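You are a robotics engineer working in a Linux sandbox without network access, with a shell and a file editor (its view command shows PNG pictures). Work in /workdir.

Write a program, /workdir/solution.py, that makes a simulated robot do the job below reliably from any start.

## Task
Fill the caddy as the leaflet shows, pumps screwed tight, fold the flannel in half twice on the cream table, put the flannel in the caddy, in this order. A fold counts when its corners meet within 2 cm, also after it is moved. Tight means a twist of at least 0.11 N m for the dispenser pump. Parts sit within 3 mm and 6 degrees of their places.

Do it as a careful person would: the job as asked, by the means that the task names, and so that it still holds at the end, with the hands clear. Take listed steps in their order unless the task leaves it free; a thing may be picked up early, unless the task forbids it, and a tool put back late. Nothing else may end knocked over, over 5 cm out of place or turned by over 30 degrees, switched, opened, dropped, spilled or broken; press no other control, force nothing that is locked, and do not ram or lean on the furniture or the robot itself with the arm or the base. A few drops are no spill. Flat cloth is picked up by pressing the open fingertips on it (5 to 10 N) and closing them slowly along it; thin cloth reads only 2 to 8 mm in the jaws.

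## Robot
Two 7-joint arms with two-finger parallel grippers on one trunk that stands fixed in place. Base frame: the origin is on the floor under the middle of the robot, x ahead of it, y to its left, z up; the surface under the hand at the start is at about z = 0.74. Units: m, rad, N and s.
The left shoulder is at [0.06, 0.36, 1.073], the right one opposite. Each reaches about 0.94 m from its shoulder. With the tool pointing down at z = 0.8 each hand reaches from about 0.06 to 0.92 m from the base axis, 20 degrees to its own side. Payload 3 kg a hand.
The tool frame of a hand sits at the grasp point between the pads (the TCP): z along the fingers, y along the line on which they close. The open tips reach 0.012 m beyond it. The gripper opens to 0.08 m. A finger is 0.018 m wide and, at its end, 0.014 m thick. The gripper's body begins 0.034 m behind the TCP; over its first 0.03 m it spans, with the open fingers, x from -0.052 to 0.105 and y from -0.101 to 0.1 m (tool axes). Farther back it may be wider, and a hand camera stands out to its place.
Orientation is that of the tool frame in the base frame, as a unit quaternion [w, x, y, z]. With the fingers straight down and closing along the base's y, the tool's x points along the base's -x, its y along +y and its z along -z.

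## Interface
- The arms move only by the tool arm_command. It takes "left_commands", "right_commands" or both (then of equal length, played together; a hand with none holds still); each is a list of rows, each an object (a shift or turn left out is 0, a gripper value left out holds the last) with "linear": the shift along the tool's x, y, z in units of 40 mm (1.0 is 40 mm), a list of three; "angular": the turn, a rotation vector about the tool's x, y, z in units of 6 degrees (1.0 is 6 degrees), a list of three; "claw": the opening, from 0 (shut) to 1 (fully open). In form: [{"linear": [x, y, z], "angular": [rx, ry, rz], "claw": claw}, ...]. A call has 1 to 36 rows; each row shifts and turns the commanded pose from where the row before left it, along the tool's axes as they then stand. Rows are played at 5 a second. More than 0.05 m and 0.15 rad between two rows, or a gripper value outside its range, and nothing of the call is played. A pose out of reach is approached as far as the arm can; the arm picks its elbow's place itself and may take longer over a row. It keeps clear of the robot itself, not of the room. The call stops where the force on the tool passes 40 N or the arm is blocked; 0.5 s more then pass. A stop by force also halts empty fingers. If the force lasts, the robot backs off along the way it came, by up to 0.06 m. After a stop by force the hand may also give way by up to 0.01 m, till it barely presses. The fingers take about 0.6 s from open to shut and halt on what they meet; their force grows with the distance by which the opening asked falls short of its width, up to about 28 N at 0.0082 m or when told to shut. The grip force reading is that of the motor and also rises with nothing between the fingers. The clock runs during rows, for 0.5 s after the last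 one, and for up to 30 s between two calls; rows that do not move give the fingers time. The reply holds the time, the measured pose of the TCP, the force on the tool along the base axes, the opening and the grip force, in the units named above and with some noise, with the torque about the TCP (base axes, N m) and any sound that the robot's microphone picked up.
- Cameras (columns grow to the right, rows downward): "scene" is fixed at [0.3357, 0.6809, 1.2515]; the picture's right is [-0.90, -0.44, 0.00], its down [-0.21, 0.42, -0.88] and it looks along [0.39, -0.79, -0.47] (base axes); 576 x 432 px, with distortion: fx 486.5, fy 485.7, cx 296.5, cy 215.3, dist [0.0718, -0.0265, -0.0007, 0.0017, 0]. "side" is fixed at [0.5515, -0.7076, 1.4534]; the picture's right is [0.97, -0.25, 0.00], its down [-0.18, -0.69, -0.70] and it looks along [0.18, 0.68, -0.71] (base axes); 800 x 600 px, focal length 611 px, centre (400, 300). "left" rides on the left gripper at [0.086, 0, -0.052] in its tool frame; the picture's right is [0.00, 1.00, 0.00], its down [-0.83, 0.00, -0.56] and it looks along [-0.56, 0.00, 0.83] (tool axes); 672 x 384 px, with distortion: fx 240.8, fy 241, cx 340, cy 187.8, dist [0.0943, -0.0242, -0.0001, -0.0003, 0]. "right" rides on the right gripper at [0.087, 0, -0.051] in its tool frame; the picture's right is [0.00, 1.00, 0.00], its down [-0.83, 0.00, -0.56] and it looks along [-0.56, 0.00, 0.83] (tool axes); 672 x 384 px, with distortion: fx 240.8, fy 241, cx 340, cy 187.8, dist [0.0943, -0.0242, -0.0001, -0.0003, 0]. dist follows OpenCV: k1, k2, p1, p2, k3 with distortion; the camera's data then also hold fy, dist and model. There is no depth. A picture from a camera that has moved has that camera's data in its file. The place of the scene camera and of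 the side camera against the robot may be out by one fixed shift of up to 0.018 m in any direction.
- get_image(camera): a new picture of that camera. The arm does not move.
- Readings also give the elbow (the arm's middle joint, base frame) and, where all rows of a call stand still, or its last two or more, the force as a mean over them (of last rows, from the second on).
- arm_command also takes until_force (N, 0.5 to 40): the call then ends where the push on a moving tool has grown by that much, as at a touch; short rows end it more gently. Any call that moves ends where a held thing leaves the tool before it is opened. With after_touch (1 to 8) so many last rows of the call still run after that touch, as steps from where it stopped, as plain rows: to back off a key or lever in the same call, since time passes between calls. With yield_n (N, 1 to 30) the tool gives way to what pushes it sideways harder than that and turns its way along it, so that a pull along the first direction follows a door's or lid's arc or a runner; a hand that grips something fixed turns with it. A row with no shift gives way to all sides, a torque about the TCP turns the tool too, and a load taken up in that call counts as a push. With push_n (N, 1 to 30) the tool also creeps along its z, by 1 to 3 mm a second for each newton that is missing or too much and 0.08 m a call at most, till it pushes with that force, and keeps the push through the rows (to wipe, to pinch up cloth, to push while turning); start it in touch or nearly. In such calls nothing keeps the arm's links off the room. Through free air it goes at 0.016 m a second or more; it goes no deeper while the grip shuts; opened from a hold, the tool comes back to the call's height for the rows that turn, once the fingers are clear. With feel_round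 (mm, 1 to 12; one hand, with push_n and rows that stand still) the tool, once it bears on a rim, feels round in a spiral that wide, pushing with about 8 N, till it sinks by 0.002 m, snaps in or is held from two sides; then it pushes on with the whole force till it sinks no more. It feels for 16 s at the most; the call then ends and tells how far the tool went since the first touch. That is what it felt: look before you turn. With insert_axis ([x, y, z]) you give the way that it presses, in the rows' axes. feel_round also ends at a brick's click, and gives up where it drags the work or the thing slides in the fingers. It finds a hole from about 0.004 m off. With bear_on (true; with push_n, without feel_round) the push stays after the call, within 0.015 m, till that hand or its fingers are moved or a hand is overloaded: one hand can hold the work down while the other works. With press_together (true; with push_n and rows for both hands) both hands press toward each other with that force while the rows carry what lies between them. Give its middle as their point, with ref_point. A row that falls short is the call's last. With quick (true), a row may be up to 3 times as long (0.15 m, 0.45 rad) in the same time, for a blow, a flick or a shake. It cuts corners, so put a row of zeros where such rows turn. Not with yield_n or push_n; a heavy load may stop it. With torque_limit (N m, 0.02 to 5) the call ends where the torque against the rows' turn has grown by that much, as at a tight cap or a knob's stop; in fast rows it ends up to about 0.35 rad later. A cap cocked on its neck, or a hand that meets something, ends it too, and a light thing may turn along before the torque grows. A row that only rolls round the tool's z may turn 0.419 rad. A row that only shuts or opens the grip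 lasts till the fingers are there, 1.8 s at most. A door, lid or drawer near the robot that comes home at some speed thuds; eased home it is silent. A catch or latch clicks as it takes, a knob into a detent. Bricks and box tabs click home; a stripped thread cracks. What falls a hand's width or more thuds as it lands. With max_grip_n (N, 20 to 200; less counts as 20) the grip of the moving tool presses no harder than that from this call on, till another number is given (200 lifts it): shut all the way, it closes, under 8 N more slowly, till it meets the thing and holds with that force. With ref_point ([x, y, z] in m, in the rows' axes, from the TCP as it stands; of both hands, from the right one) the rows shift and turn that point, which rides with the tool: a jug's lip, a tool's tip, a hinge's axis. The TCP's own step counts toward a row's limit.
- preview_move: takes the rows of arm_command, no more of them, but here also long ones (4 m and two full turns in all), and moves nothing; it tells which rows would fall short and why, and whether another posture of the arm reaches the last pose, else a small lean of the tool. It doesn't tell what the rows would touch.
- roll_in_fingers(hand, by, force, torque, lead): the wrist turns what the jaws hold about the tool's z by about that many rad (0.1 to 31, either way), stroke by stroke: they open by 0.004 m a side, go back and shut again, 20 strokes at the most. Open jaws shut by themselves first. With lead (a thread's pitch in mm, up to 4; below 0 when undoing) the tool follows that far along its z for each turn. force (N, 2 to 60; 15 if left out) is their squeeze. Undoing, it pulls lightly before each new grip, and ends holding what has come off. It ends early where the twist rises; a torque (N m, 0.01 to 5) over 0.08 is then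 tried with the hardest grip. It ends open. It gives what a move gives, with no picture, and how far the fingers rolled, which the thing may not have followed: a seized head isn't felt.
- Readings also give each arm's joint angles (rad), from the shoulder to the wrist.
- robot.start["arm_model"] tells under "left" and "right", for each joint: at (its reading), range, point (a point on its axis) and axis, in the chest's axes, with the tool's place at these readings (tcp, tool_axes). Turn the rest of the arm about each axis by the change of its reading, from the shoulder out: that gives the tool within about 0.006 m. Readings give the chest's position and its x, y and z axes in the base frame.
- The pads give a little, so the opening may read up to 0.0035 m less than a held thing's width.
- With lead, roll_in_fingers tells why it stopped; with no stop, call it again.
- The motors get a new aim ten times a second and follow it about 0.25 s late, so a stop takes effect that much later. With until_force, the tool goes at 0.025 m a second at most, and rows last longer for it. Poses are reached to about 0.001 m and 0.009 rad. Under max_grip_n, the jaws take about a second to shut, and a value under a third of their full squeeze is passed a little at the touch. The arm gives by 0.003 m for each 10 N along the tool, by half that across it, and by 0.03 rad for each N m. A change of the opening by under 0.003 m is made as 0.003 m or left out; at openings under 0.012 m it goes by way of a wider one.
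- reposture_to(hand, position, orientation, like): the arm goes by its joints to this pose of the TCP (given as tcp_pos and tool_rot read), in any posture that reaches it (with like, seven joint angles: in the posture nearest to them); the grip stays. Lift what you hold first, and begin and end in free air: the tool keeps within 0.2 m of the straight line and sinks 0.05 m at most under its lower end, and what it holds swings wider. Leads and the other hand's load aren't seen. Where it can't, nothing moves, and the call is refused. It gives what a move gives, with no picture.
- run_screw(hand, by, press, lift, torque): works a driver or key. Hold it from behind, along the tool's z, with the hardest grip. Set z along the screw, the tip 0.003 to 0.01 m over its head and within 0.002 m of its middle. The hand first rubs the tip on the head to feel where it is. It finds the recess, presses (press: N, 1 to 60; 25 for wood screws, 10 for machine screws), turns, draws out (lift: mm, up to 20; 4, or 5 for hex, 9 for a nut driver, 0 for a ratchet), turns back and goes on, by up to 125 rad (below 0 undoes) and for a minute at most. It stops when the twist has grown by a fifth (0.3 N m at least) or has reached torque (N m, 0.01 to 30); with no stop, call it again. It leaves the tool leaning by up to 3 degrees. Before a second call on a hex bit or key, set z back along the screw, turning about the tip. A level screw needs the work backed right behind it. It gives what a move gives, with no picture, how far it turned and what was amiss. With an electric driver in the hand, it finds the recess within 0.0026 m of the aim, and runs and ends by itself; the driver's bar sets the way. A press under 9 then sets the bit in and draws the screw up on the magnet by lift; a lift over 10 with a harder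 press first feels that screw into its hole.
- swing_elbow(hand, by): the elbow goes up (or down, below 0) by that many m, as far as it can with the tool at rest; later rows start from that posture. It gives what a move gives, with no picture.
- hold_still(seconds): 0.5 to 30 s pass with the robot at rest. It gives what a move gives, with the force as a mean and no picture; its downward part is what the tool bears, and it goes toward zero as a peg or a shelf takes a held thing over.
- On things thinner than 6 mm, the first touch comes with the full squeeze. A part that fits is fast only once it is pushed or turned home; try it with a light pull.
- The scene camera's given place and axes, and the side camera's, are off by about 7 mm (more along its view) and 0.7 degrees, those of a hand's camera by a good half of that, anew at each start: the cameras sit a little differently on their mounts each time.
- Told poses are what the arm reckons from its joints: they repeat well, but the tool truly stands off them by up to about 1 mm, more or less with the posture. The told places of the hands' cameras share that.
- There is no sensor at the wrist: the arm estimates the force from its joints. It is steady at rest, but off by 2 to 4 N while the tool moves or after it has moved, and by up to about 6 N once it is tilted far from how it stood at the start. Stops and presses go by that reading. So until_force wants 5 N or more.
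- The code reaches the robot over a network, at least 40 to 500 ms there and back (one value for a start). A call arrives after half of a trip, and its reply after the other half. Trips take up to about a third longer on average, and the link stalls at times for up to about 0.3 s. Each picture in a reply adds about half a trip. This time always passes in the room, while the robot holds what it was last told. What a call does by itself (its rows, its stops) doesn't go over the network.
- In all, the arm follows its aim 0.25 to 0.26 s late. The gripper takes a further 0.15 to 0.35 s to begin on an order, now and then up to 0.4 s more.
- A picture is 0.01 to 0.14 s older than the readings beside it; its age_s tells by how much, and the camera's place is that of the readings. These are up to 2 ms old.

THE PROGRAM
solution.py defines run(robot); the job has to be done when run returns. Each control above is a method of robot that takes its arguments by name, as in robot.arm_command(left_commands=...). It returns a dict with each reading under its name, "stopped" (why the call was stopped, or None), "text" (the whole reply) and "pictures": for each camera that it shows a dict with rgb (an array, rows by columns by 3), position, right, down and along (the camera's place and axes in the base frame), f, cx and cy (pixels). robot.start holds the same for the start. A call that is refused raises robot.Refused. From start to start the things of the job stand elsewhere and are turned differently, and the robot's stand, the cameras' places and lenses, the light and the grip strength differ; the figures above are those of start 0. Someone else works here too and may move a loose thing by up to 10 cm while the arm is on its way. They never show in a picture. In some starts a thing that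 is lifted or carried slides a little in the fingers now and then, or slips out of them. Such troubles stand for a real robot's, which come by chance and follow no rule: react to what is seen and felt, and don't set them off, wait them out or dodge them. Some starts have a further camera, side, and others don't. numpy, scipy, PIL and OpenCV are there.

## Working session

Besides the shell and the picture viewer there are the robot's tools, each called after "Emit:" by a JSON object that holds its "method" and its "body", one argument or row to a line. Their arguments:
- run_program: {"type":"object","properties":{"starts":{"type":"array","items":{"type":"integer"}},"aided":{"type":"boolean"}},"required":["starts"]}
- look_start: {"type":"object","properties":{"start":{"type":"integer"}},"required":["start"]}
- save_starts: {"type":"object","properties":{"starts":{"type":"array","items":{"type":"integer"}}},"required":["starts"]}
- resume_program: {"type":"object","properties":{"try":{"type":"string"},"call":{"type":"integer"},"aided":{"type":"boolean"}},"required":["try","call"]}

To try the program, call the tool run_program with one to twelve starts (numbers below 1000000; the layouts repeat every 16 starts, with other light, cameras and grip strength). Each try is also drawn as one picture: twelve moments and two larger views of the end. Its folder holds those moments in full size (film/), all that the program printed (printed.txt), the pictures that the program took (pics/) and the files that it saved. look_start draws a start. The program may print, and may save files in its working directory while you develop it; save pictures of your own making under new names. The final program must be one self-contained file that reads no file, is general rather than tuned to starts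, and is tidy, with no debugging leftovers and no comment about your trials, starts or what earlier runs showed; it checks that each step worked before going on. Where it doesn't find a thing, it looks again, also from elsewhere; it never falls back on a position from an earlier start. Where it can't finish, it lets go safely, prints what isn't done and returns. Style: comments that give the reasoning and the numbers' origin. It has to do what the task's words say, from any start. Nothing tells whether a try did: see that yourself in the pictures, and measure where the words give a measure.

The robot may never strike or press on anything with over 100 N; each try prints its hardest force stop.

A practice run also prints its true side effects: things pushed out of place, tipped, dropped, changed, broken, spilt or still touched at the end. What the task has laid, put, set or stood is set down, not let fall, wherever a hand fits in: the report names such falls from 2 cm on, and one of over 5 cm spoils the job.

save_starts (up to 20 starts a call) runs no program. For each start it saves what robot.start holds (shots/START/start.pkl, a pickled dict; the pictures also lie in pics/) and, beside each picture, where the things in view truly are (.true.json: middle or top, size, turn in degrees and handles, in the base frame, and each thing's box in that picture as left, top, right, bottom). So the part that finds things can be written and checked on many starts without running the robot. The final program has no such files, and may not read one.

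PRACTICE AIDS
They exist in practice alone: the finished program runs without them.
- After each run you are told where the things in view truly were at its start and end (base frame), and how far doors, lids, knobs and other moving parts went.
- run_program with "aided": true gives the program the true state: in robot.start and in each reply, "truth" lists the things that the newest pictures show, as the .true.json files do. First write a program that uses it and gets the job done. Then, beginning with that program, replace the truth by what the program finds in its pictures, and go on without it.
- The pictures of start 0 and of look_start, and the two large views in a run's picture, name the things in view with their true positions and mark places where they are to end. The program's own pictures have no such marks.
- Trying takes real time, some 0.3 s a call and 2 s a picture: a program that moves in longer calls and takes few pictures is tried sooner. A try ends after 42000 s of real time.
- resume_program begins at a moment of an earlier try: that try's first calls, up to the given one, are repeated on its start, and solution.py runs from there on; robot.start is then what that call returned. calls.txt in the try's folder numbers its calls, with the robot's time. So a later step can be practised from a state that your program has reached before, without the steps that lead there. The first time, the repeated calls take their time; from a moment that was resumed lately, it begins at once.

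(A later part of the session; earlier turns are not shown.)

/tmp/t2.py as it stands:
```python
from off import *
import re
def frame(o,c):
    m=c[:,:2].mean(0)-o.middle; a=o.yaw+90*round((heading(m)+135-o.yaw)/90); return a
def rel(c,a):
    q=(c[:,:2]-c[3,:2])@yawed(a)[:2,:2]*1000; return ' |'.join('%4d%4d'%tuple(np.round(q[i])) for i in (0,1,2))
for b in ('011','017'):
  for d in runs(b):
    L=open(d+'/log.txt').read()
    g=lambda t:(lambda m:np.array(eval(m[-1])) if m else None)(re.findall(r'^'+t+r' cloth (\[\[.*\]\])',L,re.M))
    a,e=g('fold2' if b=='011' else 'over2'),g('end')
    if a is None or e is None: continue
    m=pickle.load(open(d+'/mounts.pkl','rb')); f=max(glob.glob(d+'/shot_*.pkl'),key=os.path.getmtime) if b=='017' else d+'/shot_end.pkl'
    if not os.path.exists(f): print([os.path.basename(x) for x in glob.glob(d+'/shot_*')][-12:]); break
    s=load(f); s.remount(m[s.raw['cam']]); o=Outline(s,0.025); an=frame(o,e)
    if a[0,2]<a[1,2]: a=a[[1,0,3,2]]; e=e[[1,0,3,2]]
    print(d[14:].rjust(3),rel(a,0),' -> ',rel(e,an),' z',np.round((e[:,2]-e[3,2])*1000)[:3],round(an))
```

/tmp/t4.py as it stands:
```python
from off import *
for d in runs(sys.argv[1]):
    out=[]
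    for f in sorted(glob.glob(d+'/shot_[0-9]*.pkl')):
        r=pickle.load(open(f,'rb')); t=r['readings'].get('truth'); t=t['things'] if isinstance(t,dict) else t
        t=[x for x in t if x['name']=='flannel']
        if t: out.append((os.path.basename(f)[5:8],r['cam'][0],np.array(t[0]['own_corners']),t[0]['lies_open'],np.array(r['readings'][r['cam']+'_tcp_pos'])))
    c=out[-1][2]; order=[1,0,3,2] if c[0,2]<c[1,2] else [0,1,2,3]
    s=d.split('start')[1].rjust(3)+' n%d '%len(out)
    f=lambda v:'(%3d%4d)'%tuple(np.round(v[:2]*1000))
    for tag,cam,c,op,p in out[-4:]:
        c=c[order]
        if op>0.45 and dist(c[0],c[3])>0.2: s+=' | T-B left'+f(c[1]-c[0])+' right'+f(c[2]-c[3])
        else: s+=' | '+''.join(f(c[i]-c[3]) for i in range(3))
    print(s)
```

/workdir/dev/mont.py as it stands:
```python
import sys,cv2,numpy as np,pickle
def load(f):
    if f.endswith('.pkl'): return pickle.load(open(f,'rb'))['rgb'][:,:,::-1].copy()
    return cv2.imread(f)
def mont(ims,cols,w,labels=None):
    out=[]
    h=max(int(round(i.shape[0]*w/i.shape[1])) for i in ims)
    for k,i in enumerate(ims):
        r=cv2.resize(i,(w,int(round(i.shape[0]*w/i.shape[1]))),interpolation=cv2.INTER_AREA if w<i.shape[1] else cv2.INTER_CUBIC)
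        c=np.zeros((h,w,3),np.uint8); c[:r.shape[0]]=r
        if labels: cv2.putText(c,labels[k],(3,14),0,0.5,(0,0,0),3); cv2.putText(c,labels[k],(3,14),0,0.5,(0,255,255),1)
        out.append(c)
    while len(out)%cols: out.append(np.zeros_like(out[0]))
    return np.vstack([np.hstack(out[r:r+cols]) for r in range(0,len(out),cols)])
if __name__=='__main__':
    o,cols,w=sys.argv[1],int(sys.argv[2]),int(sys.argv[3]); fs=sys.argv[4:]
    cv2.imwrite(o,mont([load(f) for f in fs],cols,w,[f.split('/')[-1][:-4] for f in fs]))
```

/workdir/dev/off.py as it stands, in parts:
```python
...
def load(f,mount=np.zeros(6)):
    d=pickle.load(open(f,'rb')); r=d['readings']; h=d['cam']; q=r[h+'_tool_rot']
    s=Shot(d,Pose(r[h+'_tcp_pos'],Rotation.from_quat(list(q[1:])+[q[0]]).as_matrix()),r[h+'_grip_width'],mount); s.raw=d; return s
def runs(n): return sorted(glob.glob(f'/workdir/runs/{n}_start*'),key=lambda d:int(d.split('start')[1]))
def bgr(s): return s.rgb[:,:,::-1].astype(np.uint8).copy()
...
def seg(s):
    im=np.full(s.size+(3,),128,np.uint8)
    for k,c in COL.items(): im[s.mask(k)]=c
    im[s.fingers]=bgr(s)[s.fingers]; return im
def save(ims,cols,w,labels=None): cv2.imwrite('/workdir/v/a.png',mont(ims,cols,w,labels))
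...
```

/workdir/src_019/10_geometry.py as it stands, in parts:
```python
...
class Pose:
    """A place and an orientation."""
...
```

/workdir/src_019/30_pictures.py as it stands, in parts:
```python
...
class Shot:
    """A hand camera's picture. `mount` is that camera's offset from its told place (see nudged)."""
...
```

Emit:
{"method": "run_program", "body": {
  "starts": [112,113,114,115,116,117,118,119,120,121,122,123],
  "aided": true
}}

```text
start 112: the program ran to its end; ended at 672 s after 226 calls; force stops 0; side effects: none; picture: runs/020_start112/film.png
truly, at the start (base frame, m): caddy middle [0.823, -0.261, 0.755], turned -95.0 degrees; hand wash bottle middle [0.597, -0.214, 0.789], turned -89.0 degrees; hand lotion bottle middle [0.65, -0.313, 0.789], turned -86.0 degrees; soap bar middle [0.634, -0.119, 0.771], turned -3.0 degrees; dispenser pump middle [0.64, -0.386, 0.805], turned -90.0 degrees; dispenser pump middle [0.641, -0.446, 0.805], turned -90.0 degrees; flannel middle [0.765, 0.273, 0.761], its own corners [[0.864, 0.296, 0.744], [0.808, 0.173, 0.743], [0.818, 0.22, 0.769], [0.692, 0.39, 0.743]], 31% lying open; cream table top [0.915, -0.02, 0.74], turned -90.0 degrees; caddy top [0.82, -0.292, 0.746], turned -95.0 degrees; pump holder middle [0.648, -0.416, 0.777], turned -90.0 degrees
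truly, at the end (base frame, m): caddy middle [0.819, -0.28, 0.755], turned -85.0 degrees; hand wash bottle middle [0.743, -0.19, 0.795], turned -86.0 degrees; hand lotion bottle middle [0.879, -0.178, 0.795], turned 5.0 degrees; soap bar middle [0.812, -0.185, 0.777], turned -86.0 degrees; dispenser pump middle [0.872, -0.179, 0.822], turned -78.0 degrees; dispenser pump middle [0.736, -0.192, 0.822], turned -78.0 degrees; flannel middle [0.828, -0.311, 0.758], its own corners [[0.759, -0.37, 0.765], [0.775, -0.391, 0.761], [0.77, -0.38, 0.754], [0.768, -0.373, 0.749]], 28% lying open; cream table top [0.915, -0.02, 0.74], turned -90.0 degrees; caddy top [0.822, -0.311, 0.746], turned -85.0 degrees; pump holder middle [0.648, -0.416, 0.777], turned -90.0 degrees
[26] 5272 671.4

start 113: the simulator could not run this start; take another

start 114: the program ran to its end; ended at 672 s after 226 calls; force stops 0; side effects: none; picture: runs/020_start114/film.png
truly, at the start (base frame, m): caddy middle [0.829, -0.226, 0.755], turned -111.0 degrees; hand wash bottle middle [0.649, -0.221, 0.789], turned -93.0 degrees; hand lotion bottle middle [0.616, -0.29, 0.789], turned -80.0 degrees; soap bar middle [0.667, -0.001, 0.771], turned 22.0 degrees; dispenser pump middle [0.657, -0.442, 0.805], turned -111.0 degrees; dispenser pump middle [0.636, -0.499, 0.805], turned -111.0 degrees; flannel middle [0.765, 0.273, 0.761], its own corners [[0.864, 0.296, 0.744], [0.808, 0.173, 0.743], [0.818, 0.22, 0.769], [0.692, 0.39, 0.743]], 31% lying open; cream table top [0.915, -0.02, 0.74], turned -90.0 degrees; caddy top [0.818, -0.255, 0.746], turned -111.0 degrees; pump holder middle [0.653, -0.473, 0.777], turned -111.0 degrees
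truly, at the end (base frame, m): caddy middle [0.828, -0.226, 0.755], turned -111.0 degrees; hand wash bottle middle [0.798, -0.11, 0.795], turned -21.0 degrees; hand lotion bottle middle [0.925, -0.159, 0.795], turned -111.0 degrees; soap bar middle [0.861, -0.136, 0.777], turned 70.0 degrees; dispenser pump middle [0.918, -0.157, 0.822], turned -106.0 degrees; dispenser pump middle [0.791, -0.109, 0.822], turned -104.0 degrees; flannel middle [0.818, -0.256, 0.758], its own corners [[0.733, -0.275, 0.767], [0.731, -0.295, 0.758], [0.732, -0.287, 0.752], [0.734, -0.277, 0.749]], 28% lying open; cream table top [0.915, -0.02, 0.74], turned -90.0 degrees; caddy top [0.817, -0.255, 0.746], turned -111.0 degrees; pump holder middle [0.653, -0.473, 0.777], turned -111.0 degrees
[20] 5329 671.4

start 115: the program ran to its end; ended at 673 s after 258 calls; force stops 0; side effects: none; picture: runs/020_start115/film.png
truly, at the start (base frame, m): caddy middle [0.831, -0.212, 0.755], turned -93.0 degrees; hand wash bottle middle [0.656, -0.208, 0.789], turned -117.0 degrees; hand lotion bottle middle [0.664, -0.309, 0.789], turned -105.0 degrees; soap bar middle [0.654, -0.003, 0.771], turned 16.0 degrees; dispenser pump middle [0.674, -0.449, 0.805], turned -122.0 degrees; dispenser pump middle [0.642, -0.501, 0.805], turned -122.0 degrees; flannel middle [0.765, 0.273, 0.761], its own corners [[0.864, 0.297, 0.744], [0.808, 0.173, 0.743], [0.818, 0.22, 0.769], [0.692, 0.39, 0.743]], 31% lying open; cream table top [0.915, -0.02, 0.74], turned -90.0 degrees; caddy top [0.829, -0.243, 0.746], turned -93.0 degrees; pump holder middle [0.664, -0.479, 0.777], turned -122.0 degrees
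truly, at the end (base frame, m): caddy middle [0.829, -0.233, 0.755], turned -93.0 degrees; hand wash bottle middle [0.765, -0.133, 0.795], turned 177.0 degrees; hand lotion bottle middle [0.901, -0.14, 0.795], turned -93.0 degrees; soap bar middle [0.834, -0.137, 0.777], turned -93.0 degrees; dispenser pump middle [0.894, -0.141, 0.822], turned -89.0 degrees; dispenser pump middle [0.758, -0.133, 0.822], turned -91.0 degrees; flannel middle [0.832, -0.268, 0.758], its own corners [[0.758, -0.321, 0.766], [0.761, -0.33, 0.757], [0.77, -0.333, 0.753], [0.767, -0.321, 0.749]], 28% lying open; cream table top [0.915, -0.02, 0.74], turned -90.0 degrees; caddy top [0.827, -0.264, 0.746], turned -93.0 degrees; pump holder middle [0.664, -0.479, 0.777], turned -122.0 degrees
Trying again: the hand wash is not where it was
Trying again: the hand wash is not where it was
[17] 5382 672.9

start 116: the simulator could not run this start; take another

start 117: the simulator could not run this start; take another

start 118: the program ran to its end; ended at 568 s after 187 calls; force stops 0; side effects: none; picture: runs/020_start118/film.png
truly, at the start (base frame, m): caddy middle [0.826, -0.237, 0.755], turned -108.0 degrees; hand wash bottle middle [0.612, -0.203, 0.789], turned -68.0 degrees; hand lotion bottle middle [0.608, -0.318, 0.789], turned -85.0 degrees; soap bar middle [0.604, -0.095, 0.771], turned 28.0 degrees; dispenser pump middle [0.72, -0.471, 0.805], turned -97.0 degrees; dispenser pump middle [0.713, -0.531, 0.805], turned -97.0 degrees; flannel middle [0.765, 0.273, 0.761], its own corners [[0.864, 0.297, 0.744], [0.808, 0.173, 0.743], [0.818, 0.22, 0.769], [0.692, 0.39, 0.743]], 31% lying open; cream table top [0.915, -0.02, 0.74],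 turned -90.0 degrees; caddy top [0.817, -0.267, 0.746], turned -108.0 degrees
truly, at the end (base frame, m): caddy middle [0.822, -0.272, 0.755], turned -107.0 degrees; hand wash bottle middle [0.784, -0.16, 0.795], turned -106.0 degrees; hand lotion bottle middle [0.914, -0.199, 0.795], turned -107.0 degrees; soap bar middle [0.849, -0.18, 0.777], turned 73.0 degrees; dispenser pump middle [0.907, -0.197, 0.822], turned -101.0 degrees; dispenser pump middle [0.777, -0.158, 0.822], turned -105.0 degrees; flannel middle [0.711, 0.032, 0.75], its own corners [[0.709, -0.073, 0.746], [0.56, 0.075, 0.745], [0.695, 0.132, 0.749], [0.821, -0.086, 0.743]], 60% lying open; cream table top [0.915, -0.02, 0.74], turned -90.0 degrees; caddy top [0.813, -0.302, 0.746], turned -107.0 degrees; pump holder middle [0.724, -0.502, 0.777], turned -97.0 degrees
Trying again: the flannel is not where it was
Trying again: the flannel is not where it was
Trying again: the flannel is not between the fingers
Trying again: the flannel is not where it was
Trying again: the flannel is not where it was
Trying again: the flannel is not between the fingers
Stopped: the flannel is not where it was. Not done: fold the flannel twice; slide the caddy back; lay the flannel in the caddy; see it lie neatly there
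[] 4183 568.4

start 119: the simulator could not run this start; take another

start 120: the program ran to its end; ended at 693 s after 241 calls; force stops 0; side effects: none; picture: runs/020_start120/film.png
truly, at the start (base frame, m): caddy middle [0.852, -0.306, 0.755], turned -106.0 degrees; hand wash bottle middle [0.65, -0.189, 0.789], turned -106.0 degrees; hand lotion bottle middle [0.673, -0.277, 0.789], turned -104.0 degrees; soap bar middle [0.721, -0.101, 0.771], turned 0.0 degrees; dispenser pump middle [0.655, -0.45, 0.805], turned -90.0 degrees; dispenser pump middle [0.655, -0.51, 0.805], turned -90.0 degrees; flannel middle [0.765, 0.273, 0.761], its own corners [[0.864, 0.297, 0.744], [0.808, 0.173, 0.743], [0.818, 0.22, 0.769], [0.692, 0.39, 0.743]], 31% lying open; cream table top [0.915, -0.02, 0.74], turned -90.0 degrees; caddy top [0.843, -0.336, 0.746], turned -106.0 degrees; pump holder middle [0.662, -0.48, 0.777], turned -90.0 degrees
truly, at the end (base frame, m): caddy middle [0.825, -0.305, 0.755], turned -105.0 degrees; hand wash bottle middle [0.785, -0.195, 0.795], turned 166.0 degrees; hand lotion bottle middle [0.915, -0.229, 0.795], turned -105.0 degrees; soap bar middle [0.849, -0.212, 0.777], turned -105.0 degrees; dispenser pump middle [0.908, -0.228, 0.822], turned -95.0 degrees; dispenser pump middle [0.778, -0.193, 0.822], turned -104.0 degrees; flannel middle [0.819, -0.34, 0.758], its own corners [[0.737, -0.368, 0.767], [0.737, -0.385, 0.757], [0.739, -0.383, 0.752], [0.738, -0.373, 0.749]], 27% lying open; cream table top [0.915, -0.02, 0.74], turned -90.0 degrees; caddy top [0.817, -0.335, 0.746], turned -105.0 degrees; pump holder middle [0.662, -0.48, 0.777], turned -90.0 degrees
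Trying again: the pump is not where it was
[17] 5359 692.8

start 121: the program ran to its end; ended at 621 s after 204 calls; force stops 0; side effects: none; picture: runs/020_start121/film.png
truly, at the start (base frame, m): caddy middle [0.839, -0.325, 0.755], turned -75.0 degrees; hand wash bottle middle [0.636, -0.204, 0.789], turned -79.0 degrees; hand lotion bottle middle [0.614, -0.285, 0.789], turned -64.0 degrees; soap bar middle [0.719, -0.009, 0.771], turned -9.0 degrees; dispenser pump middle [0.627, -0.363, 0.805], turned -90.0 degrees; dispenser pump middle [0.627, -0.423, 0.805], turned -90.0 degrees; flannel middle [0.765, 0.273, 0.761], its own corners [[0.864, 0.296, 0.744], [0.808, 0.173, 0.743], [0.818, 0.22, 0.769], [0.692, 0.39, 0.743]], 31% lying open; cream table top [0.915, -0.02, 0.74], turned -90.0 degrees; caddy top [0.847, -0.355, 0.746], turned -75.0 degrees; pump holder middle [0.634, -0.393, 0.777], turned -90.0 degrees
truly, at the end (base frame, m): caddy middle [0.81, -0.317, 0.755], turned -66.0 degrees; hand wash bottle middle [0.71, -0.255, 0.795], turned 24.0 degrees; hand lotion bottle middle [0.833, -0.202, 0.795], turned 23.0 degrees; soap bar middle [0.771, -0.229, 0.777], turned -67.0 degrees; dispenser pump middle [0.827, -0.206, 0.822], turned -55.0 degrees; dispenser pump middle [0.703, -0.258, 0.822], turned -64.0 degrees; flannel middle [0.817, -0.346, 0.758], its own corners [[0.777, -0.42, 0.77], [0.784, -0.436, 0.756], [0.779, -0.426, 0.752], [0.771, -0.421, 0.749]], 27% lying open; cream table top [0.915, -0.02, 0.74], turned -90.0 degrees; caddy top [0.822, -0.346, 0.746], turned -66.0 degrees; pump holder middle [0.634, -0.393, 0.777], turned -90.0 degrees
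[20] 5199 620.8

start 122: the program ran to its end; ended at 686 s after 237 calls; force stops 0; side effects: none; picture: runs/020_start122/film.png
truly, at the start (base frame, m): caddy middle [0.791, -0.174, 0.755], turned -97.0 degrees; hand wash bottle middle [0.631, -0.204, 0.789], turned -83.0 degrees; hand lotion bottle middle [0.622, -0.326, 0.789], turned -71.0 degrees; soap bar middle [0.634, -0.068, 0.771], turned -27.0 degrees; dispenser pump middle [0.625, -0.404, 0.805], turned -103.0 degrees; dispenser pump middle [0.611, -0.463, 0.805], turned -103.0 degrees; flannel middle [0.765, 0.273, 0.761], its own corners [[0.864, 0.296, 0.744], [0.808, 0.173, 0.743], [0.818, 0.22, 0.769], [0.692, 0.39, 0.743]], 31% lying open; cream table top [0.915, -0.02, 0.74], turned -90.0 degrees; caddy top [0.788, -0.205, 0.746], turned -97.0 degrees; pump holder middle [0.625, -0.435, 0.777], turned -103.0 degrees
truly, at the end (base frame, m): caddy middle [0.788, -0.215, 0.755], turned -97.0 degrees; hand wash bottle middle [0.731, -0.112, 0.795], turned -97.0 degrees; hand lotion bottle middle [0.866, -0.126, 0.795], turned -7.0 degrees; soap bar middle [0.799, -0.12, 0.777], turned 84.0 degrees; dispenser pump middle [0.859, -0.126, 0.822], turned -95.0 degrees; dispenser pump middle [0.724, -0.111, 0.822], turned -94.0 degrees; flannel middle [0.788, -0.245, 0.759], its own corners [[0.721, -0.297, 0.77], [0.721, -0.316, 0.763], [0.719, -0.304, 0.754], [0.715, -0.293, 0.749]], 27% lying open; cream table top [0.915, -0.02, 0.74], turned -90.0 degrees; caddy top [0.784, -0.246, 0.746], turned -97.0 degrees; pump holder middle [0.625, -0.435, 0.777], turned -103.0 degrees
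Trying again: the hand wash is not where it was
Trying again: the hand wash is not where it was
[24] 5267 686.1

start 123: the program ran to its end; ended at 574 s after 217 calls; force stops 0; side effects: none; picture: runs/020_start123/film.png
truly, at the start (base frame, m): caddy middle [0.851, -0.273, 0.755], turned -112.0 degrees; hand wash bottle middle [0.655, -0.184, 0.789], turned -67.0 degrees; hand lotion bottle middle [0.64, -0.303, 0.789], turned -53.0 degrees; soap bar middle [0.637, -0.066, 0.771], turned -25.0 degrees; dispenser pump middle [0.647, -0.439, 0.805], turned -91.0 degrees; dispenser pump middle [0.646, -0.499, 0.805], turned -91.0 degrees; flannel middle [0.765, 0.273, 0.761], its own corners [[0.864, 0.297, 0.744], [0.808, 0.173, 0.743], [0.818, 0.22, 0.769], [0.692, 0.39, 0.743]], 31% lying open; cream table top [0.915, -0.02, 0.74], turned -90.0 degrees; caddy top [0.84, -0.302, 0.746], turned -112.0 degrees
truly, at the end (base frame, m): caddy middle [0.829, -0.279, 0.755], turned -102.0 degrees; hand wash bottle middle [0.781, -0.17, 0.795], turned -102.0 degrees; hand lotion bottle middle [0.914, -0.197, 0.795], turned -102.0 degrees; soap bar middle [0.848, -0.185, 0.777], turned -102.0 degrees; dispenser pump middle [0.907, -0.197, 0.822], turned -97.0 degrees; dispenser pump middle [0.774, -0.17, 0.822], turned -94.0 degrees; flannel middle [0.827, -0.312, 0.758], its own corners [[0.743, -0.343, 0.766], [0.75, -0.365, 0.758], [0.754, -0.362, 0.752], [0.75, -0.357, 0.749]], 28% lying open; cream table top [0.915, -0.02, 0.74], turned -90.0 degrees; caddy top [0.823, -0.309, 0.746], turned -102.0 degrees; pump holder middle [0.654, -0.469, 0.777], turned -91.0 degrees
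[23] 5051 574.3
```

```bash
cd /workdir; ls -d runs/020*; for k in 113 116 117 119; do ls runs/020_start$k 2>/dev/null | wc -l; tail -3 runs/020_start$k/log.txt 2>/dev/null| cut -c1-200; done; sed -n '/make_room/,$p' runs/020_start118/log.txt | cut -c1-190 | grep -v shot | head -60
```

```text
runs/020_start112
runs/020_start113
runs/020_start114
runs/020_start115
runs/020_start116
runs/020_start117
runs/020_start118
runs/020_start119
runs/020_start120
runs/020_start121
runs/020_start122
runs/020_start123
53
#149 shot 047 right
  fit True [0.93] a0.99 caddy e=-0.2,0.9,-0.0 y-0.3 tilt 0/0.0
  descend True dz 0.5 w 0.0245 [ 1.8 -2.1  0.2] #150 t=474
97
  descend True dz 0.1 w 0.0701 [-1.8 -1.1 -1.1] #268 t=508
#272 shot 091 right
  jaws [0.58, 0.58, 0.43] hand wash e=-0.2,-0.1,14.5 y0.1 tilt 179/0.2 -> hand wash e=-0.2,-0.1,14.5 y0.1 tilt 179/0.2
71
#175 shot 064 right
  fit False [0.51, 0.94, 0.94] a0.27 hand wash e=-0.1,-1.2,-0.0 y0.8 tilt 0/0.0
#177 shot 065 right
46
over0 #135 t=446 gaps [48, 90, 136, 196, 212, 246] ('sides', array([0.1847, 0.2   ]), 'area 0.0238', 'folds', None, array([0.7683, 0.2799]))
#137 shot 040 left
#140 t=455.4 stopped in row 5 (left hand): the held thing left the tool; the commanded pose is now the measured one
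DONE make_room #124 t=427
over0 cloth [[0.864, 0.297, 0.744], [0.808, 0.173, 0.743], [0.818, 0.22, 0.769], [0.692, 0.39, 0.743]] open 0.31 top 0.798 #126 t=430.5
over0 #126 t=430 gaps [48, 90, 136, 196, 212, 246] ('sides', array([0.184 , 0.1995]), 'area 0.0238', 'folds', None, array([0.7684, 0.2793]))
DONE drag_out #133 t=446
over0 cloth [[0.616, 0.261, 0.743], [0.789, 0.28, 0.743], [0.751, 0.22, 0.766], [0.66, 0.021, 0.743]] open 0.45 top 0.788 #135 t=449.6
over0 #135 t=450 gaps [71, 141, 174, 219, 244, 289] ('sides', array([0.1905, 0.2855]), 'area 0.0351', 'folds', None, array([0.7046, 0.1671]))
  ! spread the flannel is not where it was #138 t=453
DONE put_down #138 t=453
over0 cloth [[0.616, 0.261, 0.743], [0.789, 0.28, 0.743], [0.751, 0.22, 0.766], [0.66, 0.021, 0.743]] open 0.45 top 0.788 #140 t=459.9
over0 #140 t=460 gaps [71, 141, 174, 219, 244, 289] ('sides', array([0.1897, 0.2857]), 'area 0.0352', 'folds', None, array([0.7044, 0.1667]))
  ! spread the flannel is not where it was #143 t=464
DONE put_down #143 t=464
over0 cloth [[0.616, 0.261, 0.743], [0.789, 0.28, 0.743], [0.751, 0.22, 0.766], [0.66, 0.021, 0.743]] open 0.45 top 0.788 #145 t=467.9
over0 #145 t=468 gaps [71, 141, 174, 219, 244, 289] ('sides', array([0.1899, 0.2855]), 'area 0.0352', 'folds', None, array([0.7046, 0.1668]))
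DONE drag_out #152 t=486
over0 cloth [[0.663, 0.002, 0.743], [0.664, 0.255, 0.748], [0.746, 0.186, 0.764], [0.761, -0.076, 0.743]] open 0.6 top 0.784 #154 t=490.6
over0 #154 t=491 gaps [107, 125, 202, 253, 262, 345] ('sides', array([0.2366, 0.2714]), 'area 0.0477', 'folds', None, array([0.7163, 0.0947]))
  ! drag_out the flannel is not between the fingers #160 t=508
DONE put_down #160 t=508
over0 cloth [[0.709, -0.073, 0.746], [0.581, 0.077, 0.746], [0.706, 0.142, 0.751], [0.82, -0.087, 0.743]] open 0.58 top 0.787 #162 t=512.5
over0 #162 t=512 gaps [112, 141, 197, 215, 256, 290] ('sides', array([0.2169, 0.2745]), 'area 0.0457', 'folds', None, array([0.7203, 0.0345]))
  ! spread the flannel is not where it was #165 t=517
DONE put_down #165 t=517
over0 cloth [[0.709, -0.073, 0.746], [0.581, 0.077, 0.746], [0.706, 0.142, 0.751], [0.82, -0.087, 0.743]] open 0.58 top 0.787 #167 t=522.5
over0 #167 t=522 gaps [112, 141, 197, 215, 256, 290] ('sides', array([0.2171, 0.274 ]), 'area 0.0457', 'folds', None, array([0.7213, 0.0362]))
  ! spread the flannel is not where it was #170 t=527
DONE put_down #170 t=527
over0 cloth [[0.709, -0.073, 0.746], [0.581, 0.077, 0.746], [0.706, 0.142, 0.751], [0.82, -0.087, 0.743]] open 0.58 top 0.787 #172 t=532.5
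over0 #172 t=532 gaps [112, 141, 197, 215, 256, 290] ('sides', array([0.2173, 0.2751]), 'area 0.0459', 'folds', None, array([0.7214, 0.0358]))
  ! drag_out the flannel is not between the fingers #178 t=549
DONE put_down #178 t=549
over0 cloth [[0.709, -0.073, 0.746], [0.56, 0.075, 0.745], [0.695, 0.132, 0.749], [0.821, -0.086, 0.743]] open 0.6 top 0.786 #180 t=553.2
over0 #180 t=553 gaps [113, 147, 205, 210, 252, 307] ('sides', array([0.2244, 0.2713]), 'area 0.0475', 'folds', None, array([0.7104, 0.0304]))
  ! spread the flannel is not where it was #183 t=558
DONE put_down #183 t=558
```

```bash
cd /workdir; sed -i "s/for b in ('011','017'):/for b in sys.argv[1:]:/; s/if b=='017' else/if b!='011' else/; s/print(d\[14:\].rjust(3),/print(d[14:].rjust(3),re.findall('CARRY_AT (.*)',L),/" /tmp/t2.py; ./py /tmp/t2.py 020; for k in 115 122 120; do echo == $k; grep -B5 -A6 "is not where" runs/020_start$k/log.txt | grep -v shot | cut -c1-170 | head -32; done
```

```text
020_start112 ['0.058']    3  -4 |   8 -20 |   5 -11  ->    -9   4 |   6 -18 |   2  -7  z [16. 12.  5.] 4
020_start114 ['0.045']    1  -1 |   4 -17 |   2  -8  ->    -2   1 |   6 -17 |   3 -10  z [18.  9.  3.] -27
020_start115 ['0.058']    1  -4 |   3 -13 |   7 -12  ->    -9  -1 |  -5  -9 |   4 -12  z [17.  8.  4.] -3
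020_start120 ['0.045']    2   1 |   5 -15 |   2 -10  ->    -3   4 |   3 -12 |   4  -9  z [18.  8.  3.] -19
020_start121 ['0.058']    2  -6 |   5 -23 |   4  -9  ->     6  -1 |   7 -19 |   6  -8  z [21.  7.  3.] 21
020_start122 ['0.07']    2  -3 |   6 -19 |   5 -11  ->     6  -4 |   7 -23 |   4 -11  z [21. 14.  5.] -1
020_start123 ['0.045']    0   1 |   4 -15 |   4  -9  ->   -11  12 |   2  -8 |   5  -4  z [17.  9.  3.] -16
== 115
  fit True [0.84, 0.88, 0.88] a0.93 pump e=-0.4,0.3,0.5 y-2.4 tilt 0/0.0
DONE recover #130 t=398
  fit True [0.93] a1.00 caddy e=-0.3,0.2,0.0 y-0.2 tilt 0/0.0
  fit False [0.86] a0.30 hand wash e=-0.0,-0.7,-0.0 y0.2 tilt 0/0.0
  ! seen_down the hand wash is not where it was #131 t=398
  fit True [0.64, 0.97, 0.97] a0.51 hand wash e=-0.1,-0.7,-0.0 y-0.0 tilt 0/0.0
DONE recover #135 t=408
  fit True [0.84] a1.00 caddy e=-0.6,0.4,0.0 y-0.1 tilt 0/0.0
== 122
  fit True [0.86, 0.9, 0.92] a0.88 pump e=0.5,-0.6,0.5 y-2.1 tilt 0/0.0
DONE recover #119 t=395
  fit True [0.99] a1.00 caddy e=0.0,-1.4,-0.0 y-0.5 tilt 0/0.0
  fit False [0.85] a0.32 hand wash e=0.6,-0.9,-0.0 y-0.6 tilt 0/0.0
  ! seen_down the hand wash is not where it was #120 t=395
  fit True [0.94, 0.94, 0.94] a0.53 hand wash e=0.6,-0.9,-0.0 y-0.9 tilt 0/0.0
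DONE recover #124 t=407
  fit True [0.94] a1.00 caddy e=-0.2,-0.9,-0.0 y-0.3 tilt 0/0.0
== 120
  fit True [0.95] a0.70 hand wash e=-0.4,0.0,-0.0 y-0.1 tilt 0/0.0
DONE put_in hand wash #58 t=98
move hand lotion cost 32 w 0.046 op 0.070 pick [ 0.6733 -0.2765  0.812 ] -22 0 put 0 0 #58 t=98
  fit True [0.91] a0.95 hand lotion e=0.4,0.2,-0.0 y0.8 tilt 0/0.0
  ! move_to the pump is not where it was #60 t=128
  fit True [0.74, 0.75, 0.84] a0.86 pump e=0.6,-1.2,0.5 y10.6 tilt 0/0.0
  fit True [0.91, 0.92, 0.96] a0.85 pump e=-0.1,0.3,0.5 y-0.0 tilt 0/0.0
```

```bash
cd /workdir; free -g; for k in 112 113 114 116 117 118 119; do echo $k $(stat -c '%y' runs/020_start$k/log.txt | cut -c12-19) $(stat -c '%y' runs/020_start$k/shot_001.pkl | cut -c12-19) $(ls runs/020_start$k | grep -v shot | tr '\n' ' '); done; tail -2 runs/020_start11{3,6,7,9}/rows.txt | sed 's/j=\[[^]]*\]//g' | cut -c1-200; cat runs/020_start113/printed.txt; ./py /tmp/t4.py 018 | cut -c1-200 | head -3;  ./py /tmp/t4.py 020
```

```text
               total        used        free      shared  buff/cache   available
Mem:               3           0           3           0           0           3
Swap:              0           0           0
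112 08:01:50 06:34:20 calls.txt film film.png log.txt mounts.pkl pics printed.txt rows.txt solution.py
113 07:19:38 06:33:18 log.txt mounts.pkl pics printed.txt rows.txt solution.py
114 08:01:42 06:33:18 calls.txt film film.png log.txt mounts.pkl pics printed.txt rows.txt solution.py
116 07:33:49 06:33:17 log.txt mounts.pkl pics printed.txt rows.txt solution.py
117 07:20:23 06:34:19 log.txt mounts.pkl pics printed.txt rows.txt solution.py
118 07:43:21 06:34:18 calls.txt film film.png log.txt mounts.pkl pics printed.txt rows.txt solution.py
119 07:19:03 06:34:17 log.txt mounts.pkl pics printed.txt rows.txt solution.py
Trying again: the hand wash is not where it was
Trying again: the hand wash is not where it was
  0 n23  | T-B left( -7 -14) right(  6 -11) | T-B left( -7 -14) right(  6 -11) | ( 15  66)(  4  16)(  5 -12) | (  0  -7)( -6 -19)(  5 -13)
  4 n23  | T-B left( -4 -13) right(  6 -11) | T-B left( -4 -13) right(  6 -11) | ( 20  76)(  3  29)(  6 -12) | (  3   0)(  1 -11)(  5 -11)
  5 n23  | T-B left( -5 -12) right(  2 -10) | T-B left( -5 -12) right(  2 -10) | ( 13  68)(  1  30)(  2 -10) | (  3   2)(  0 -11)(  2 -10)
112 n62  | (  3  -4)(  8 -20)(  5 -11) | (  3  -4)(  8 -20)(  5 -11) | (  3  -4)(  8 -20)(  5 -11) | ( -9   3)(  7 -18)(  2  -7)
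113 n47  | (172 -94)(116-217)(126-170) | (172 -94)(116-217)(126-170) | (172 -94)(116-217)(126-170) | (172 -94)(116-217)(126-170)
114 n62  | (  1  -1)(  4 -17)(  2  -8) | (  1  -1)(  4 -17)(  2  -8) | (  1  -1)(  4 -17)(  2  -8) | ( -1   2)( -3 -18)( -2 -10)
115 n74  | (  1  -4)(  3 -13)(  7 -12) | (  1  -4)(  3 -13)(  7 -12) | (  1  -4)(  3 -13)(  7 -12) | ( -9   0)( -6  -9)(  3 -12)
116 n88  | (172 -94)(116-217)(126-170) | (172 -94)(116-217)(126-170) | (172 -94)(116-217)(126-170) | (172 -94)(116-217)(126-170)
117 n65  | (172 -94)(116-217)(126-170) | (172 -94)(116-217)(126-170) | (172 -94)(116-217)(126-170) | (172 -94)(116-217)(126-170)
118 n58  | (-111  14)(-239 164)(-114 229) | (-112  13)(-261 161)(-126 218) | (-112  13)(-261 161)(-126 218) | (-112  13)(-261 161)(-126 218)
119 n40  | (172 -93)(116-217)(126-170) | (172 -93)(116-217)(126-170) | (172 -93)(116-217)(126-170) | (172 -93)(116-217)(126-170)
120 n67  | (  2   1)(  5 -15)(  2 -10) | (  2   1)(  5 -15)(  2 -10) | (  2   1)(  5 -15)(  2 -10) | ( -1   5)( -1 -12)(  1 -10)
121 n56  | (  2  -6)(  5 -23)(  4  -9) | (  2  -6)(  5 -23)(  4  -9) | (  2  -6)(  5 -23)(  4  -9) | (  6   1)( 13 -15)(  8  -5)
122 n68  | (  2  -3)(  6 -19)(  5 -11) | (  2  -3)(  6 -19)(  5 -11) | (  2  -3)(  6 -19)(  5 -11) | (  6  -4)(  6 -23)(  4 -11)
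123 n59  | (  0   1)(  4 -15)(  4  -9) | (  0   1)(  4 -15)(  4  -9) | (  0   1)(  4 -15)(  4  -9) | ( -7  14)(  0  -8)(  4  -5)tail: option used in invalid context -- 2
```

```bash
cd /workdir; grep -v -E "shot|fit True|descend|force on the" runs/020_start117/log.txt | tail -32 | cut -c1-170; grep -E "!" runs/020_start113/log.txt
```

```text
  jaws [0.66, 0.66, 0.36] pump e=0.7,0.3,0.4 y-1.9 tilt 1/0.3 -> pump e=0.7,0.3,0.4 y-1.9 tilt 1/0.3
moved pump #90 t=185
#91 t=251.2 fingers rolled: 17.628 strokes: 7
#92 t=276.1 fingers rolled: 1.117 strokes: 3 stopped: the twist at the wrist rose to the torque asked for
screw (18.745, True) [ 0.757  -0.0474  0.8482] #93 t=278
pump end True pump e=2.0,0.3,-0.6 y-0.0 tilt 0/0.0 hand lotion e=2.0,-0.2,-0.0 y-0.5 tilt 0/0.0 spout 3 []
DONE fit_pump hand lotion #96 t=280
move pump cost 48 w 0.031 op 0.055 pick [ 0.6511 -0.4554  0.8305] 4 0 put -7 0 #96 t=280
  jaws [0.68, 0.68, 0.4] pump e=0.1,-0.2,0.1 y-1.0 tilt 0/0.3 -> pump e=0.1,-0.2,0.1 y-1.0 tilt 0/0.3
moved pump #105 t=304
#106 t=370.6 fingers rolled: 17.802 strokes: 7
#107 t=395.6 fingers rolled: 0.838 strokes: 2 stopped: the twist at the wrist rose to the torque asked for
screw (18.64, True) [ 0.6228 -0.0299  0.8483] #108 t=397
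  fit False [1.0] a0.14 hand wash e=-0.1,-1.2,-0.0 y0.8 tilt 0/0.0
  fit False [0.86, 0.86, 0.86] a0.29 hand wash e=-0.1,-1.2,-0.0 y0.8 tilt 0/0.0
  fit False [0.49, 0.94, 0.94] a0.25 hand wash e=-0.1,-1.2,-0.0 y0.8 tilt 0/0.0
  fit False [0.64, 0.7, 0.78] a0.20 hand wash e=-0.1,-1.2,-0.0 y0.8 tilt 0/0.0
  fit False [0.6, 0.96] a0.04 hand wash e=-0.1,-1.2,-0.0 y0.8 tilt 0/0.0
  fit False [0.5, 0.58] a0.14 hand wash e=-0.1,-1.2,-0.0 y0.8 tilt 0/0.0
  fit False [0.0] a0.00 hand wash e=-0.1,-1.2,-0.0 y0.8 tilt 0/0.0
  fit False [0.15, 0.79, 0.79] a0.16 hand wash e=-0.1,-1.2,-0.0 y0.8 tilt 0/0.0
  ! recover the hand wash was not found #139 t=450
  fit False [0.92, 0.92, 0.92] a0.35 hand wash e=-0.1,-1.2,-0.0 y0.8 tilt 0/0.0
  fit False [0.49, 0.92, 0.92] a0.30 hand wash e=-0.1,-1.2,-0.0 y0.8 tilt 0/0.0
  fit False [0.56, 0.8, 0.9] a0.21 hand wash e=-0.1,-1.2,-0.0 y0.8 tilt 0/0.0
  fit False [0.96] a0.04 hand wash e=-0.1,-1.2,-0.0 y0.8 tilt 0/0.0
  fit False [0.64, 0.67] a0.12 hand wash e=-0.1,-1.2,-0.0 y0.8 tilt 0/0.0
  fit False [0.0] a0.00 hand wash e=-0.1,-1.2,-0.0 y0.8 tilt 0/0.0
  fit False [0.14, 0.8, 0.82] a0.13 hand wash e=-0.1,-1.2,-0.0 y0.8 tilt 0/0.0
  ! recover the hand wash was not found #167 t=500
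  fit False [0.89, 0.89, 0.89] a0.29 hand wash e=-0.1,-1.2,-0.0 y0.8 tilt 0/0.0
  fit False [0.51, 0.94, 0.94] a0.27 hand wash e=-0.1,-1.2,-0.0 y0.8 tilt 0/0.0
  ! seen_down the hand wash is not where it was #135 t=426
```

```bash
cd /workdir; grep -n -B3 "fit False" runs/020_start117/log.txt | grep shot | head -8; cat > /tmp/v.py <<'EOF'
from off import *
d='runs/020_start117/'; m=pickle.load(open(d+'mounts.pkl','rb'))
ims=[]
for t in sys.argv[1:]:
    s=load(d+f'shot_{t}.pkl',m['right']); ims+=[bgr(s),seg(s)]
save(ims,2,672)
EOF
./py /tmp/v.py 036 037 038
```

```text
126-#111 shot 032 right
129-#113 shot 033 right
130-#115 shot 034 right
132-#117 shot 035 right
133-#119 shot 036 right
135-#121 shot 037 right
136-#123 shot 038 right
138-#125 shot 039 right
```

View /workdir/v/a.png

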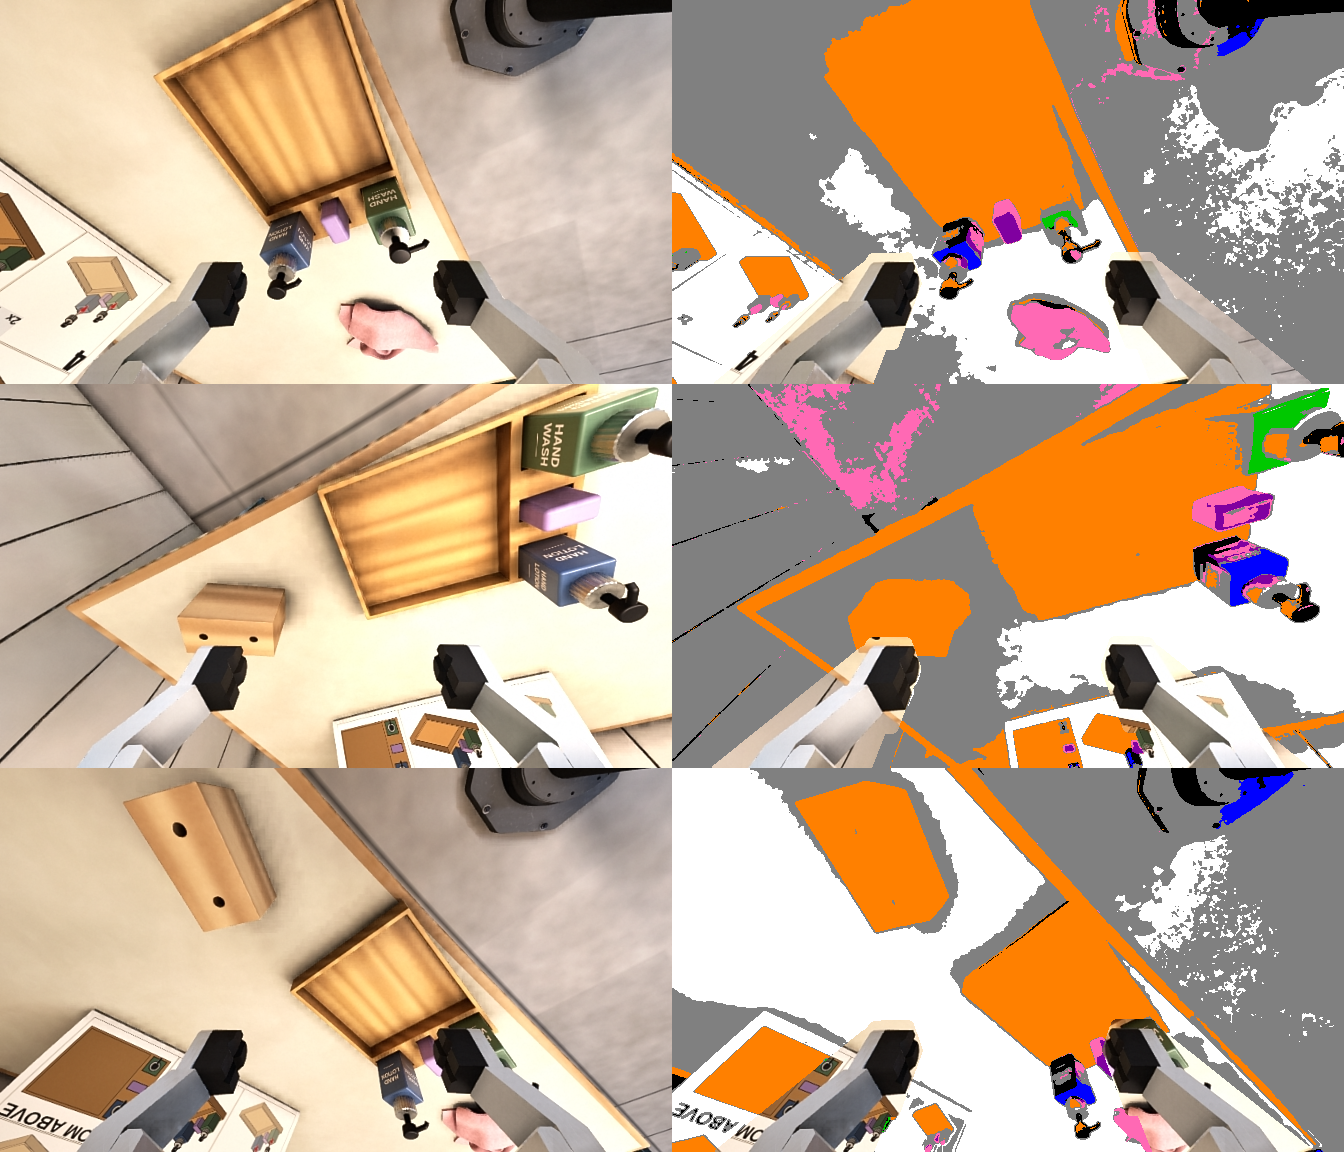

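```bash
cd /workdir; cat > /tmp/c1.py <<'EOF'
from off import *
for d in runs('020')+runs('017'):
    fs=sorted(glob.glob(d+'/shot_[0-9]*.pkl')); out=[]; cr={}
    for f in fs[:30:3]:
        r=pickle.load(open(f,'rb')); h=r['cam']; q=r['readings'][h+'_tool_rot']
        s=Shot(r,Pose(r['readings'][h+'_tcp_pos'],Rotation.from_quat(list(q[1:])+[q[0]]).as_matrix()),0.08,np.zeros(6),cr.get(h)); cr.setdefault(h,s.cream)
        out.append(h[0]+'%d,%d,%d'%tuple(s.cream))
    print(d[14:],*out)
s=load('runs/020_start117/shot_037.pkl'); print(s.rgb[250,200:560:20].astype(int).tolist()); print(s.rgb[230,330:670:20].astype(int).tolist())
EOF
./py /tmp/c1.py
```

```text
020_start112 l238,226,207 r220,190,165 r234,208,185 r213,181,154 l229,214,190 r234,203,172 r206,179,156 r227,199,175 r242,211,184 r230,200,170
020_start113 l255,254,230 r202,190,169 r221,212,195 r204,190,166 l255,255,227 r209,199,182 r226,216,198 r225,214,196 r197,187,166 r224,213,191
020_start114 l179,169,152 r192,183,161 r196,191,175 r169,158,135 l188,175,151 r188,179,155 r211,206,190 r187,180,161 r200,192,169 r203,194,169
020_start115 l230,199,176 r189,167,140 r212,192,167 r179,153,127 l217,183,157 r183,161,134 r191,168,142 r188,165,140 r191,170,145 r200,177,150
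020_start116 l187,175,158 r205,193,173 r210,203,189 r209,195,172 l177,163,143 r206,195,176 r213,201,181 r225,216,199 r223,212,193 r234,226,211
020_start117 l255,243,218 r255,252,221 r255,255,233 r255,243,212 l244,226,198 r255,255,227 r255,255,232 r255,251,224 r255,249,221 r255,255,239
020_start118 l196,186,172 r186,169,147 r205,189,171 r179,158,135 l188,176,157 r189,170,145 r194,175,152 r199,181,159 r196,179,159 r181,165,146
020_start119 l184,169,147 r210,194,166 r221,209,188 r177,160,133 l180,163,137 r198,182,154 r215,200,174 r204,191,168 r201,187,165 r208,195,173
020_start120 l216,208,192 r226,210,189 r227,214,198 r188,173,153 l213,203,183 r233,216,192 r215,199,178 r230,215,196 r236,221,205 r240,226,210
020_start121 l219,209,198 r196,186,174 r200,192,185 r178,168,156 l215,203,188 r191,182,172 r185,177,168 r197,188,176 r197,189,182 r217,209,201
020_start122 l246,235,223 r201,184,167 r248,229,213 r229,208,186 l244,231,216 r251,233,217 r239,220,202 r236,216,198 r238,219,201 r244,225,208
020_start123 l232,229,219 r237,232,218 r236,233,224 r235,228,212 l230,225,208 r232,227,213 r241,237,224 r241,237,225 r247,243,228 r226,221,208
017_start100 l216,208,192 r237,210,182 r249,225,203 r210,184,156 l206,195,174 r210,187,162 r219,194,167 r238,213,189 r232,207,180 r235,209,181
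017_start101 l222,199,183 r211,198,184 r206,197,188 r202,187,169 l210,186,166 r209,196,184 r220,209,197 r200,190,179 r218,206,194 r234,223,212
017_start102 l184,173,159 r193,175,157 r206,192,179 r172,152,133 r199,185,172 r173,153,134 l171,158,141 r196,175,154 r176,160,143 r192,176,161
017_start103 l191,183,171 r195,182,162 r211,201,187 r170,156,136 l177,167,150 r178,166,145 r203,192,174 r209,198,181 r192,182,166 r199,189,175
017_start104 l173,162,147 r199,190,172 r234,226,211 r172,163,144 l164,152,134 r197,187,166 r198,189,170 r198,190,175 r188,178,158 r228,220,205
017_start105 l222,201,179 r207,189,169 r229,215,199 r203,183,159 l219,194,168 r208,192,173 r223,206,188 r214,196,175 r217,202,184 r234,218,199
017_start106 l201,192,191 r198,188,173 r208,201,188 r181,169,151 l203,192,188 r197,188,177 r197,188,173 r196,187,173 r196,187,174 r214,206,193
017_start107 l202,197,181 r205,187,159 r230,214,192 r206,186,154 l194,185,163 r211,192,163 r200,183,157 r214,197,171 r215,197,167 r207,189,162
017_start108 l196,197,190 r204,196,183 r237,231,221 r210,201,183 l192,190,179 r215,207,192 r215,209,196 r218,212,199 r224,216,202 r224,216,202
017_start109 l215,208,186 r212,198,173 r232,219,201 r212,196,169 l218,208,180 r223,207,179 r235,222,202 r246,231,205 r240,227,209 r197,182,159
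017_start110 l227,217,196 r172,155,136 r198,184,169 r168,150,132 l189,178,157 r180,162,142 r194,178,161 r207,190,172 r160,143,125 r180,165,147
017_start111 l198,191,178 r188,178,162 r218,210,199 r185,173,156 l186,177,159 r191,180,164 r228,221,210 r202,195,185 r208,199,187 r191,179,161
[[127, 87, 46], [246, 186, 121], [241, 177, 115], [237, 173, 109], [227, 185, 139], [255, 249, 211], [255, 249, 211], [255, 255, 218], [255, 255, 220], [255, 255, 228], [255, 255, 235], [255, 255, 235], [255, 255, 240], [255, 255, 241], [255, 255, 244], [255, 255, 242], [255, 255, 238], [255, 255, 235]]
[[254, 245, 207], [255, 237, 197], [144, 89, 31], [253, 226, 163], [255, 255, 222], [255, 255, 239], [255, 255, 240], [254, 254, 241], [255, 255, 240], [255, 254, 237], [255, 255, 237], [255, 255, 240], [255, 255, 236], [255, 255, 243], [255, 255, 245], [52, 45, 40], [254, 254, 239]]
```

Emit:
{"method": "save_starts", "body": {
  "starts": [5000,5001,5002,5003,5004,5005,5006,5007,5008,5009,5010,5011,5012,5013,5014,5015,5016,5017,5018,5019]
}}

```text
shots/5000: start.pkl, pics/000_scene.true.json, pics/000_right.true.json, pics/000_left.true.json, pics/000_side.true.json
shots/5001: start.pkl, pics/000_scene.true.json, pics/000_right.true.json, pics/000_left.true.json, pics/000_side.true.json
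shots/5002: start.pkl, pics/000_scene.true.json, pics/000_right.true.json, pics/000_left.true.json, pics/000_side.true.json
shots/5003: start.pkl, pics/000_scene.true.json, pics/000_right.true.json, pics/000_left.true.json, pics/000_side.true.json
shots/5004: start.pkl, pics/000_scene.true.json, pics/000_right.true.json, pics/000_left.true.json, pics/000_side.true.json
shots/5005: start.pkl, pics/000_scene.true.json, pics/000_right.true.json, pics/000_left.true.json, pics/000_side.true.json
shots/5006: start.pkl, pics/000_scene.true.json, pics/000_right.true.json, pics/000_left.true.json, pics/000_side.true.json
shots/5007: start.pkl, pics/000_scene.true.json, pics/000_right.true.json, pics/000_left.true.json, pics/000_side.true.json
shots/5008: start.pkl, pics/000_scene.true.json, pics/000_right.true.json, pics/000_left.true.json, pics/000_side.true.json
shots/5009: start.pkl, pics/000_scene.true.json, pics/000_right.true.json, pics/000_left.true.json, pics/000_side.true.json
shots/5010: start.pkl, pics/000_scene.true.json, pics/000_right.true.json, pics/000_left.true.json, pics/000_side.true.json
shots/5011: start.pkl, pics/000_scene.true.json, pics/000_right.true.json, pics/000_left.true.json, pics/000_side.true.json
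shots/5012: start.pkl, pics/000_scene.true.json, pics/000_right.true.json, pics/000_left.true.json, pics/000_side.true.json
shots/5013: start.pkl, pics/000_scene.true.json, pics/000_right.true.json, pics/000_left.true.json, pics/000_side.true.json
shots/5014: start.pkl, pics/000_scene.true.json, pics/000_right.true.json, pics/000_left.true.json, pics/000_side.true.json
shots/5015: start.pkl, pics/000_scene.true.json, pics/000_right.true.json, pics/000_left.true.json, pics/000_side.true.json
shots/5016: start.pkl, pics/000_scene.true.json, pics/000_right.true.json, pics/000_left.true.json, pics/000_side.true.json
shots/5017: start.pkl, pics/000_scene.true.json, pics/000_right.true.json, pics/000_left.true.json, pics/000_side.true.json
shots/5018: start.pkl, pics/000_scene.true.json, pics/000_right.true.json, pics/000_left.true.json, pics/000_side.true.json
shots/5019: start.pkl, pics/000_scene.true.json, pics/000_right.true.json, pics/000_left.true.json, pics/000_side.true.json
```

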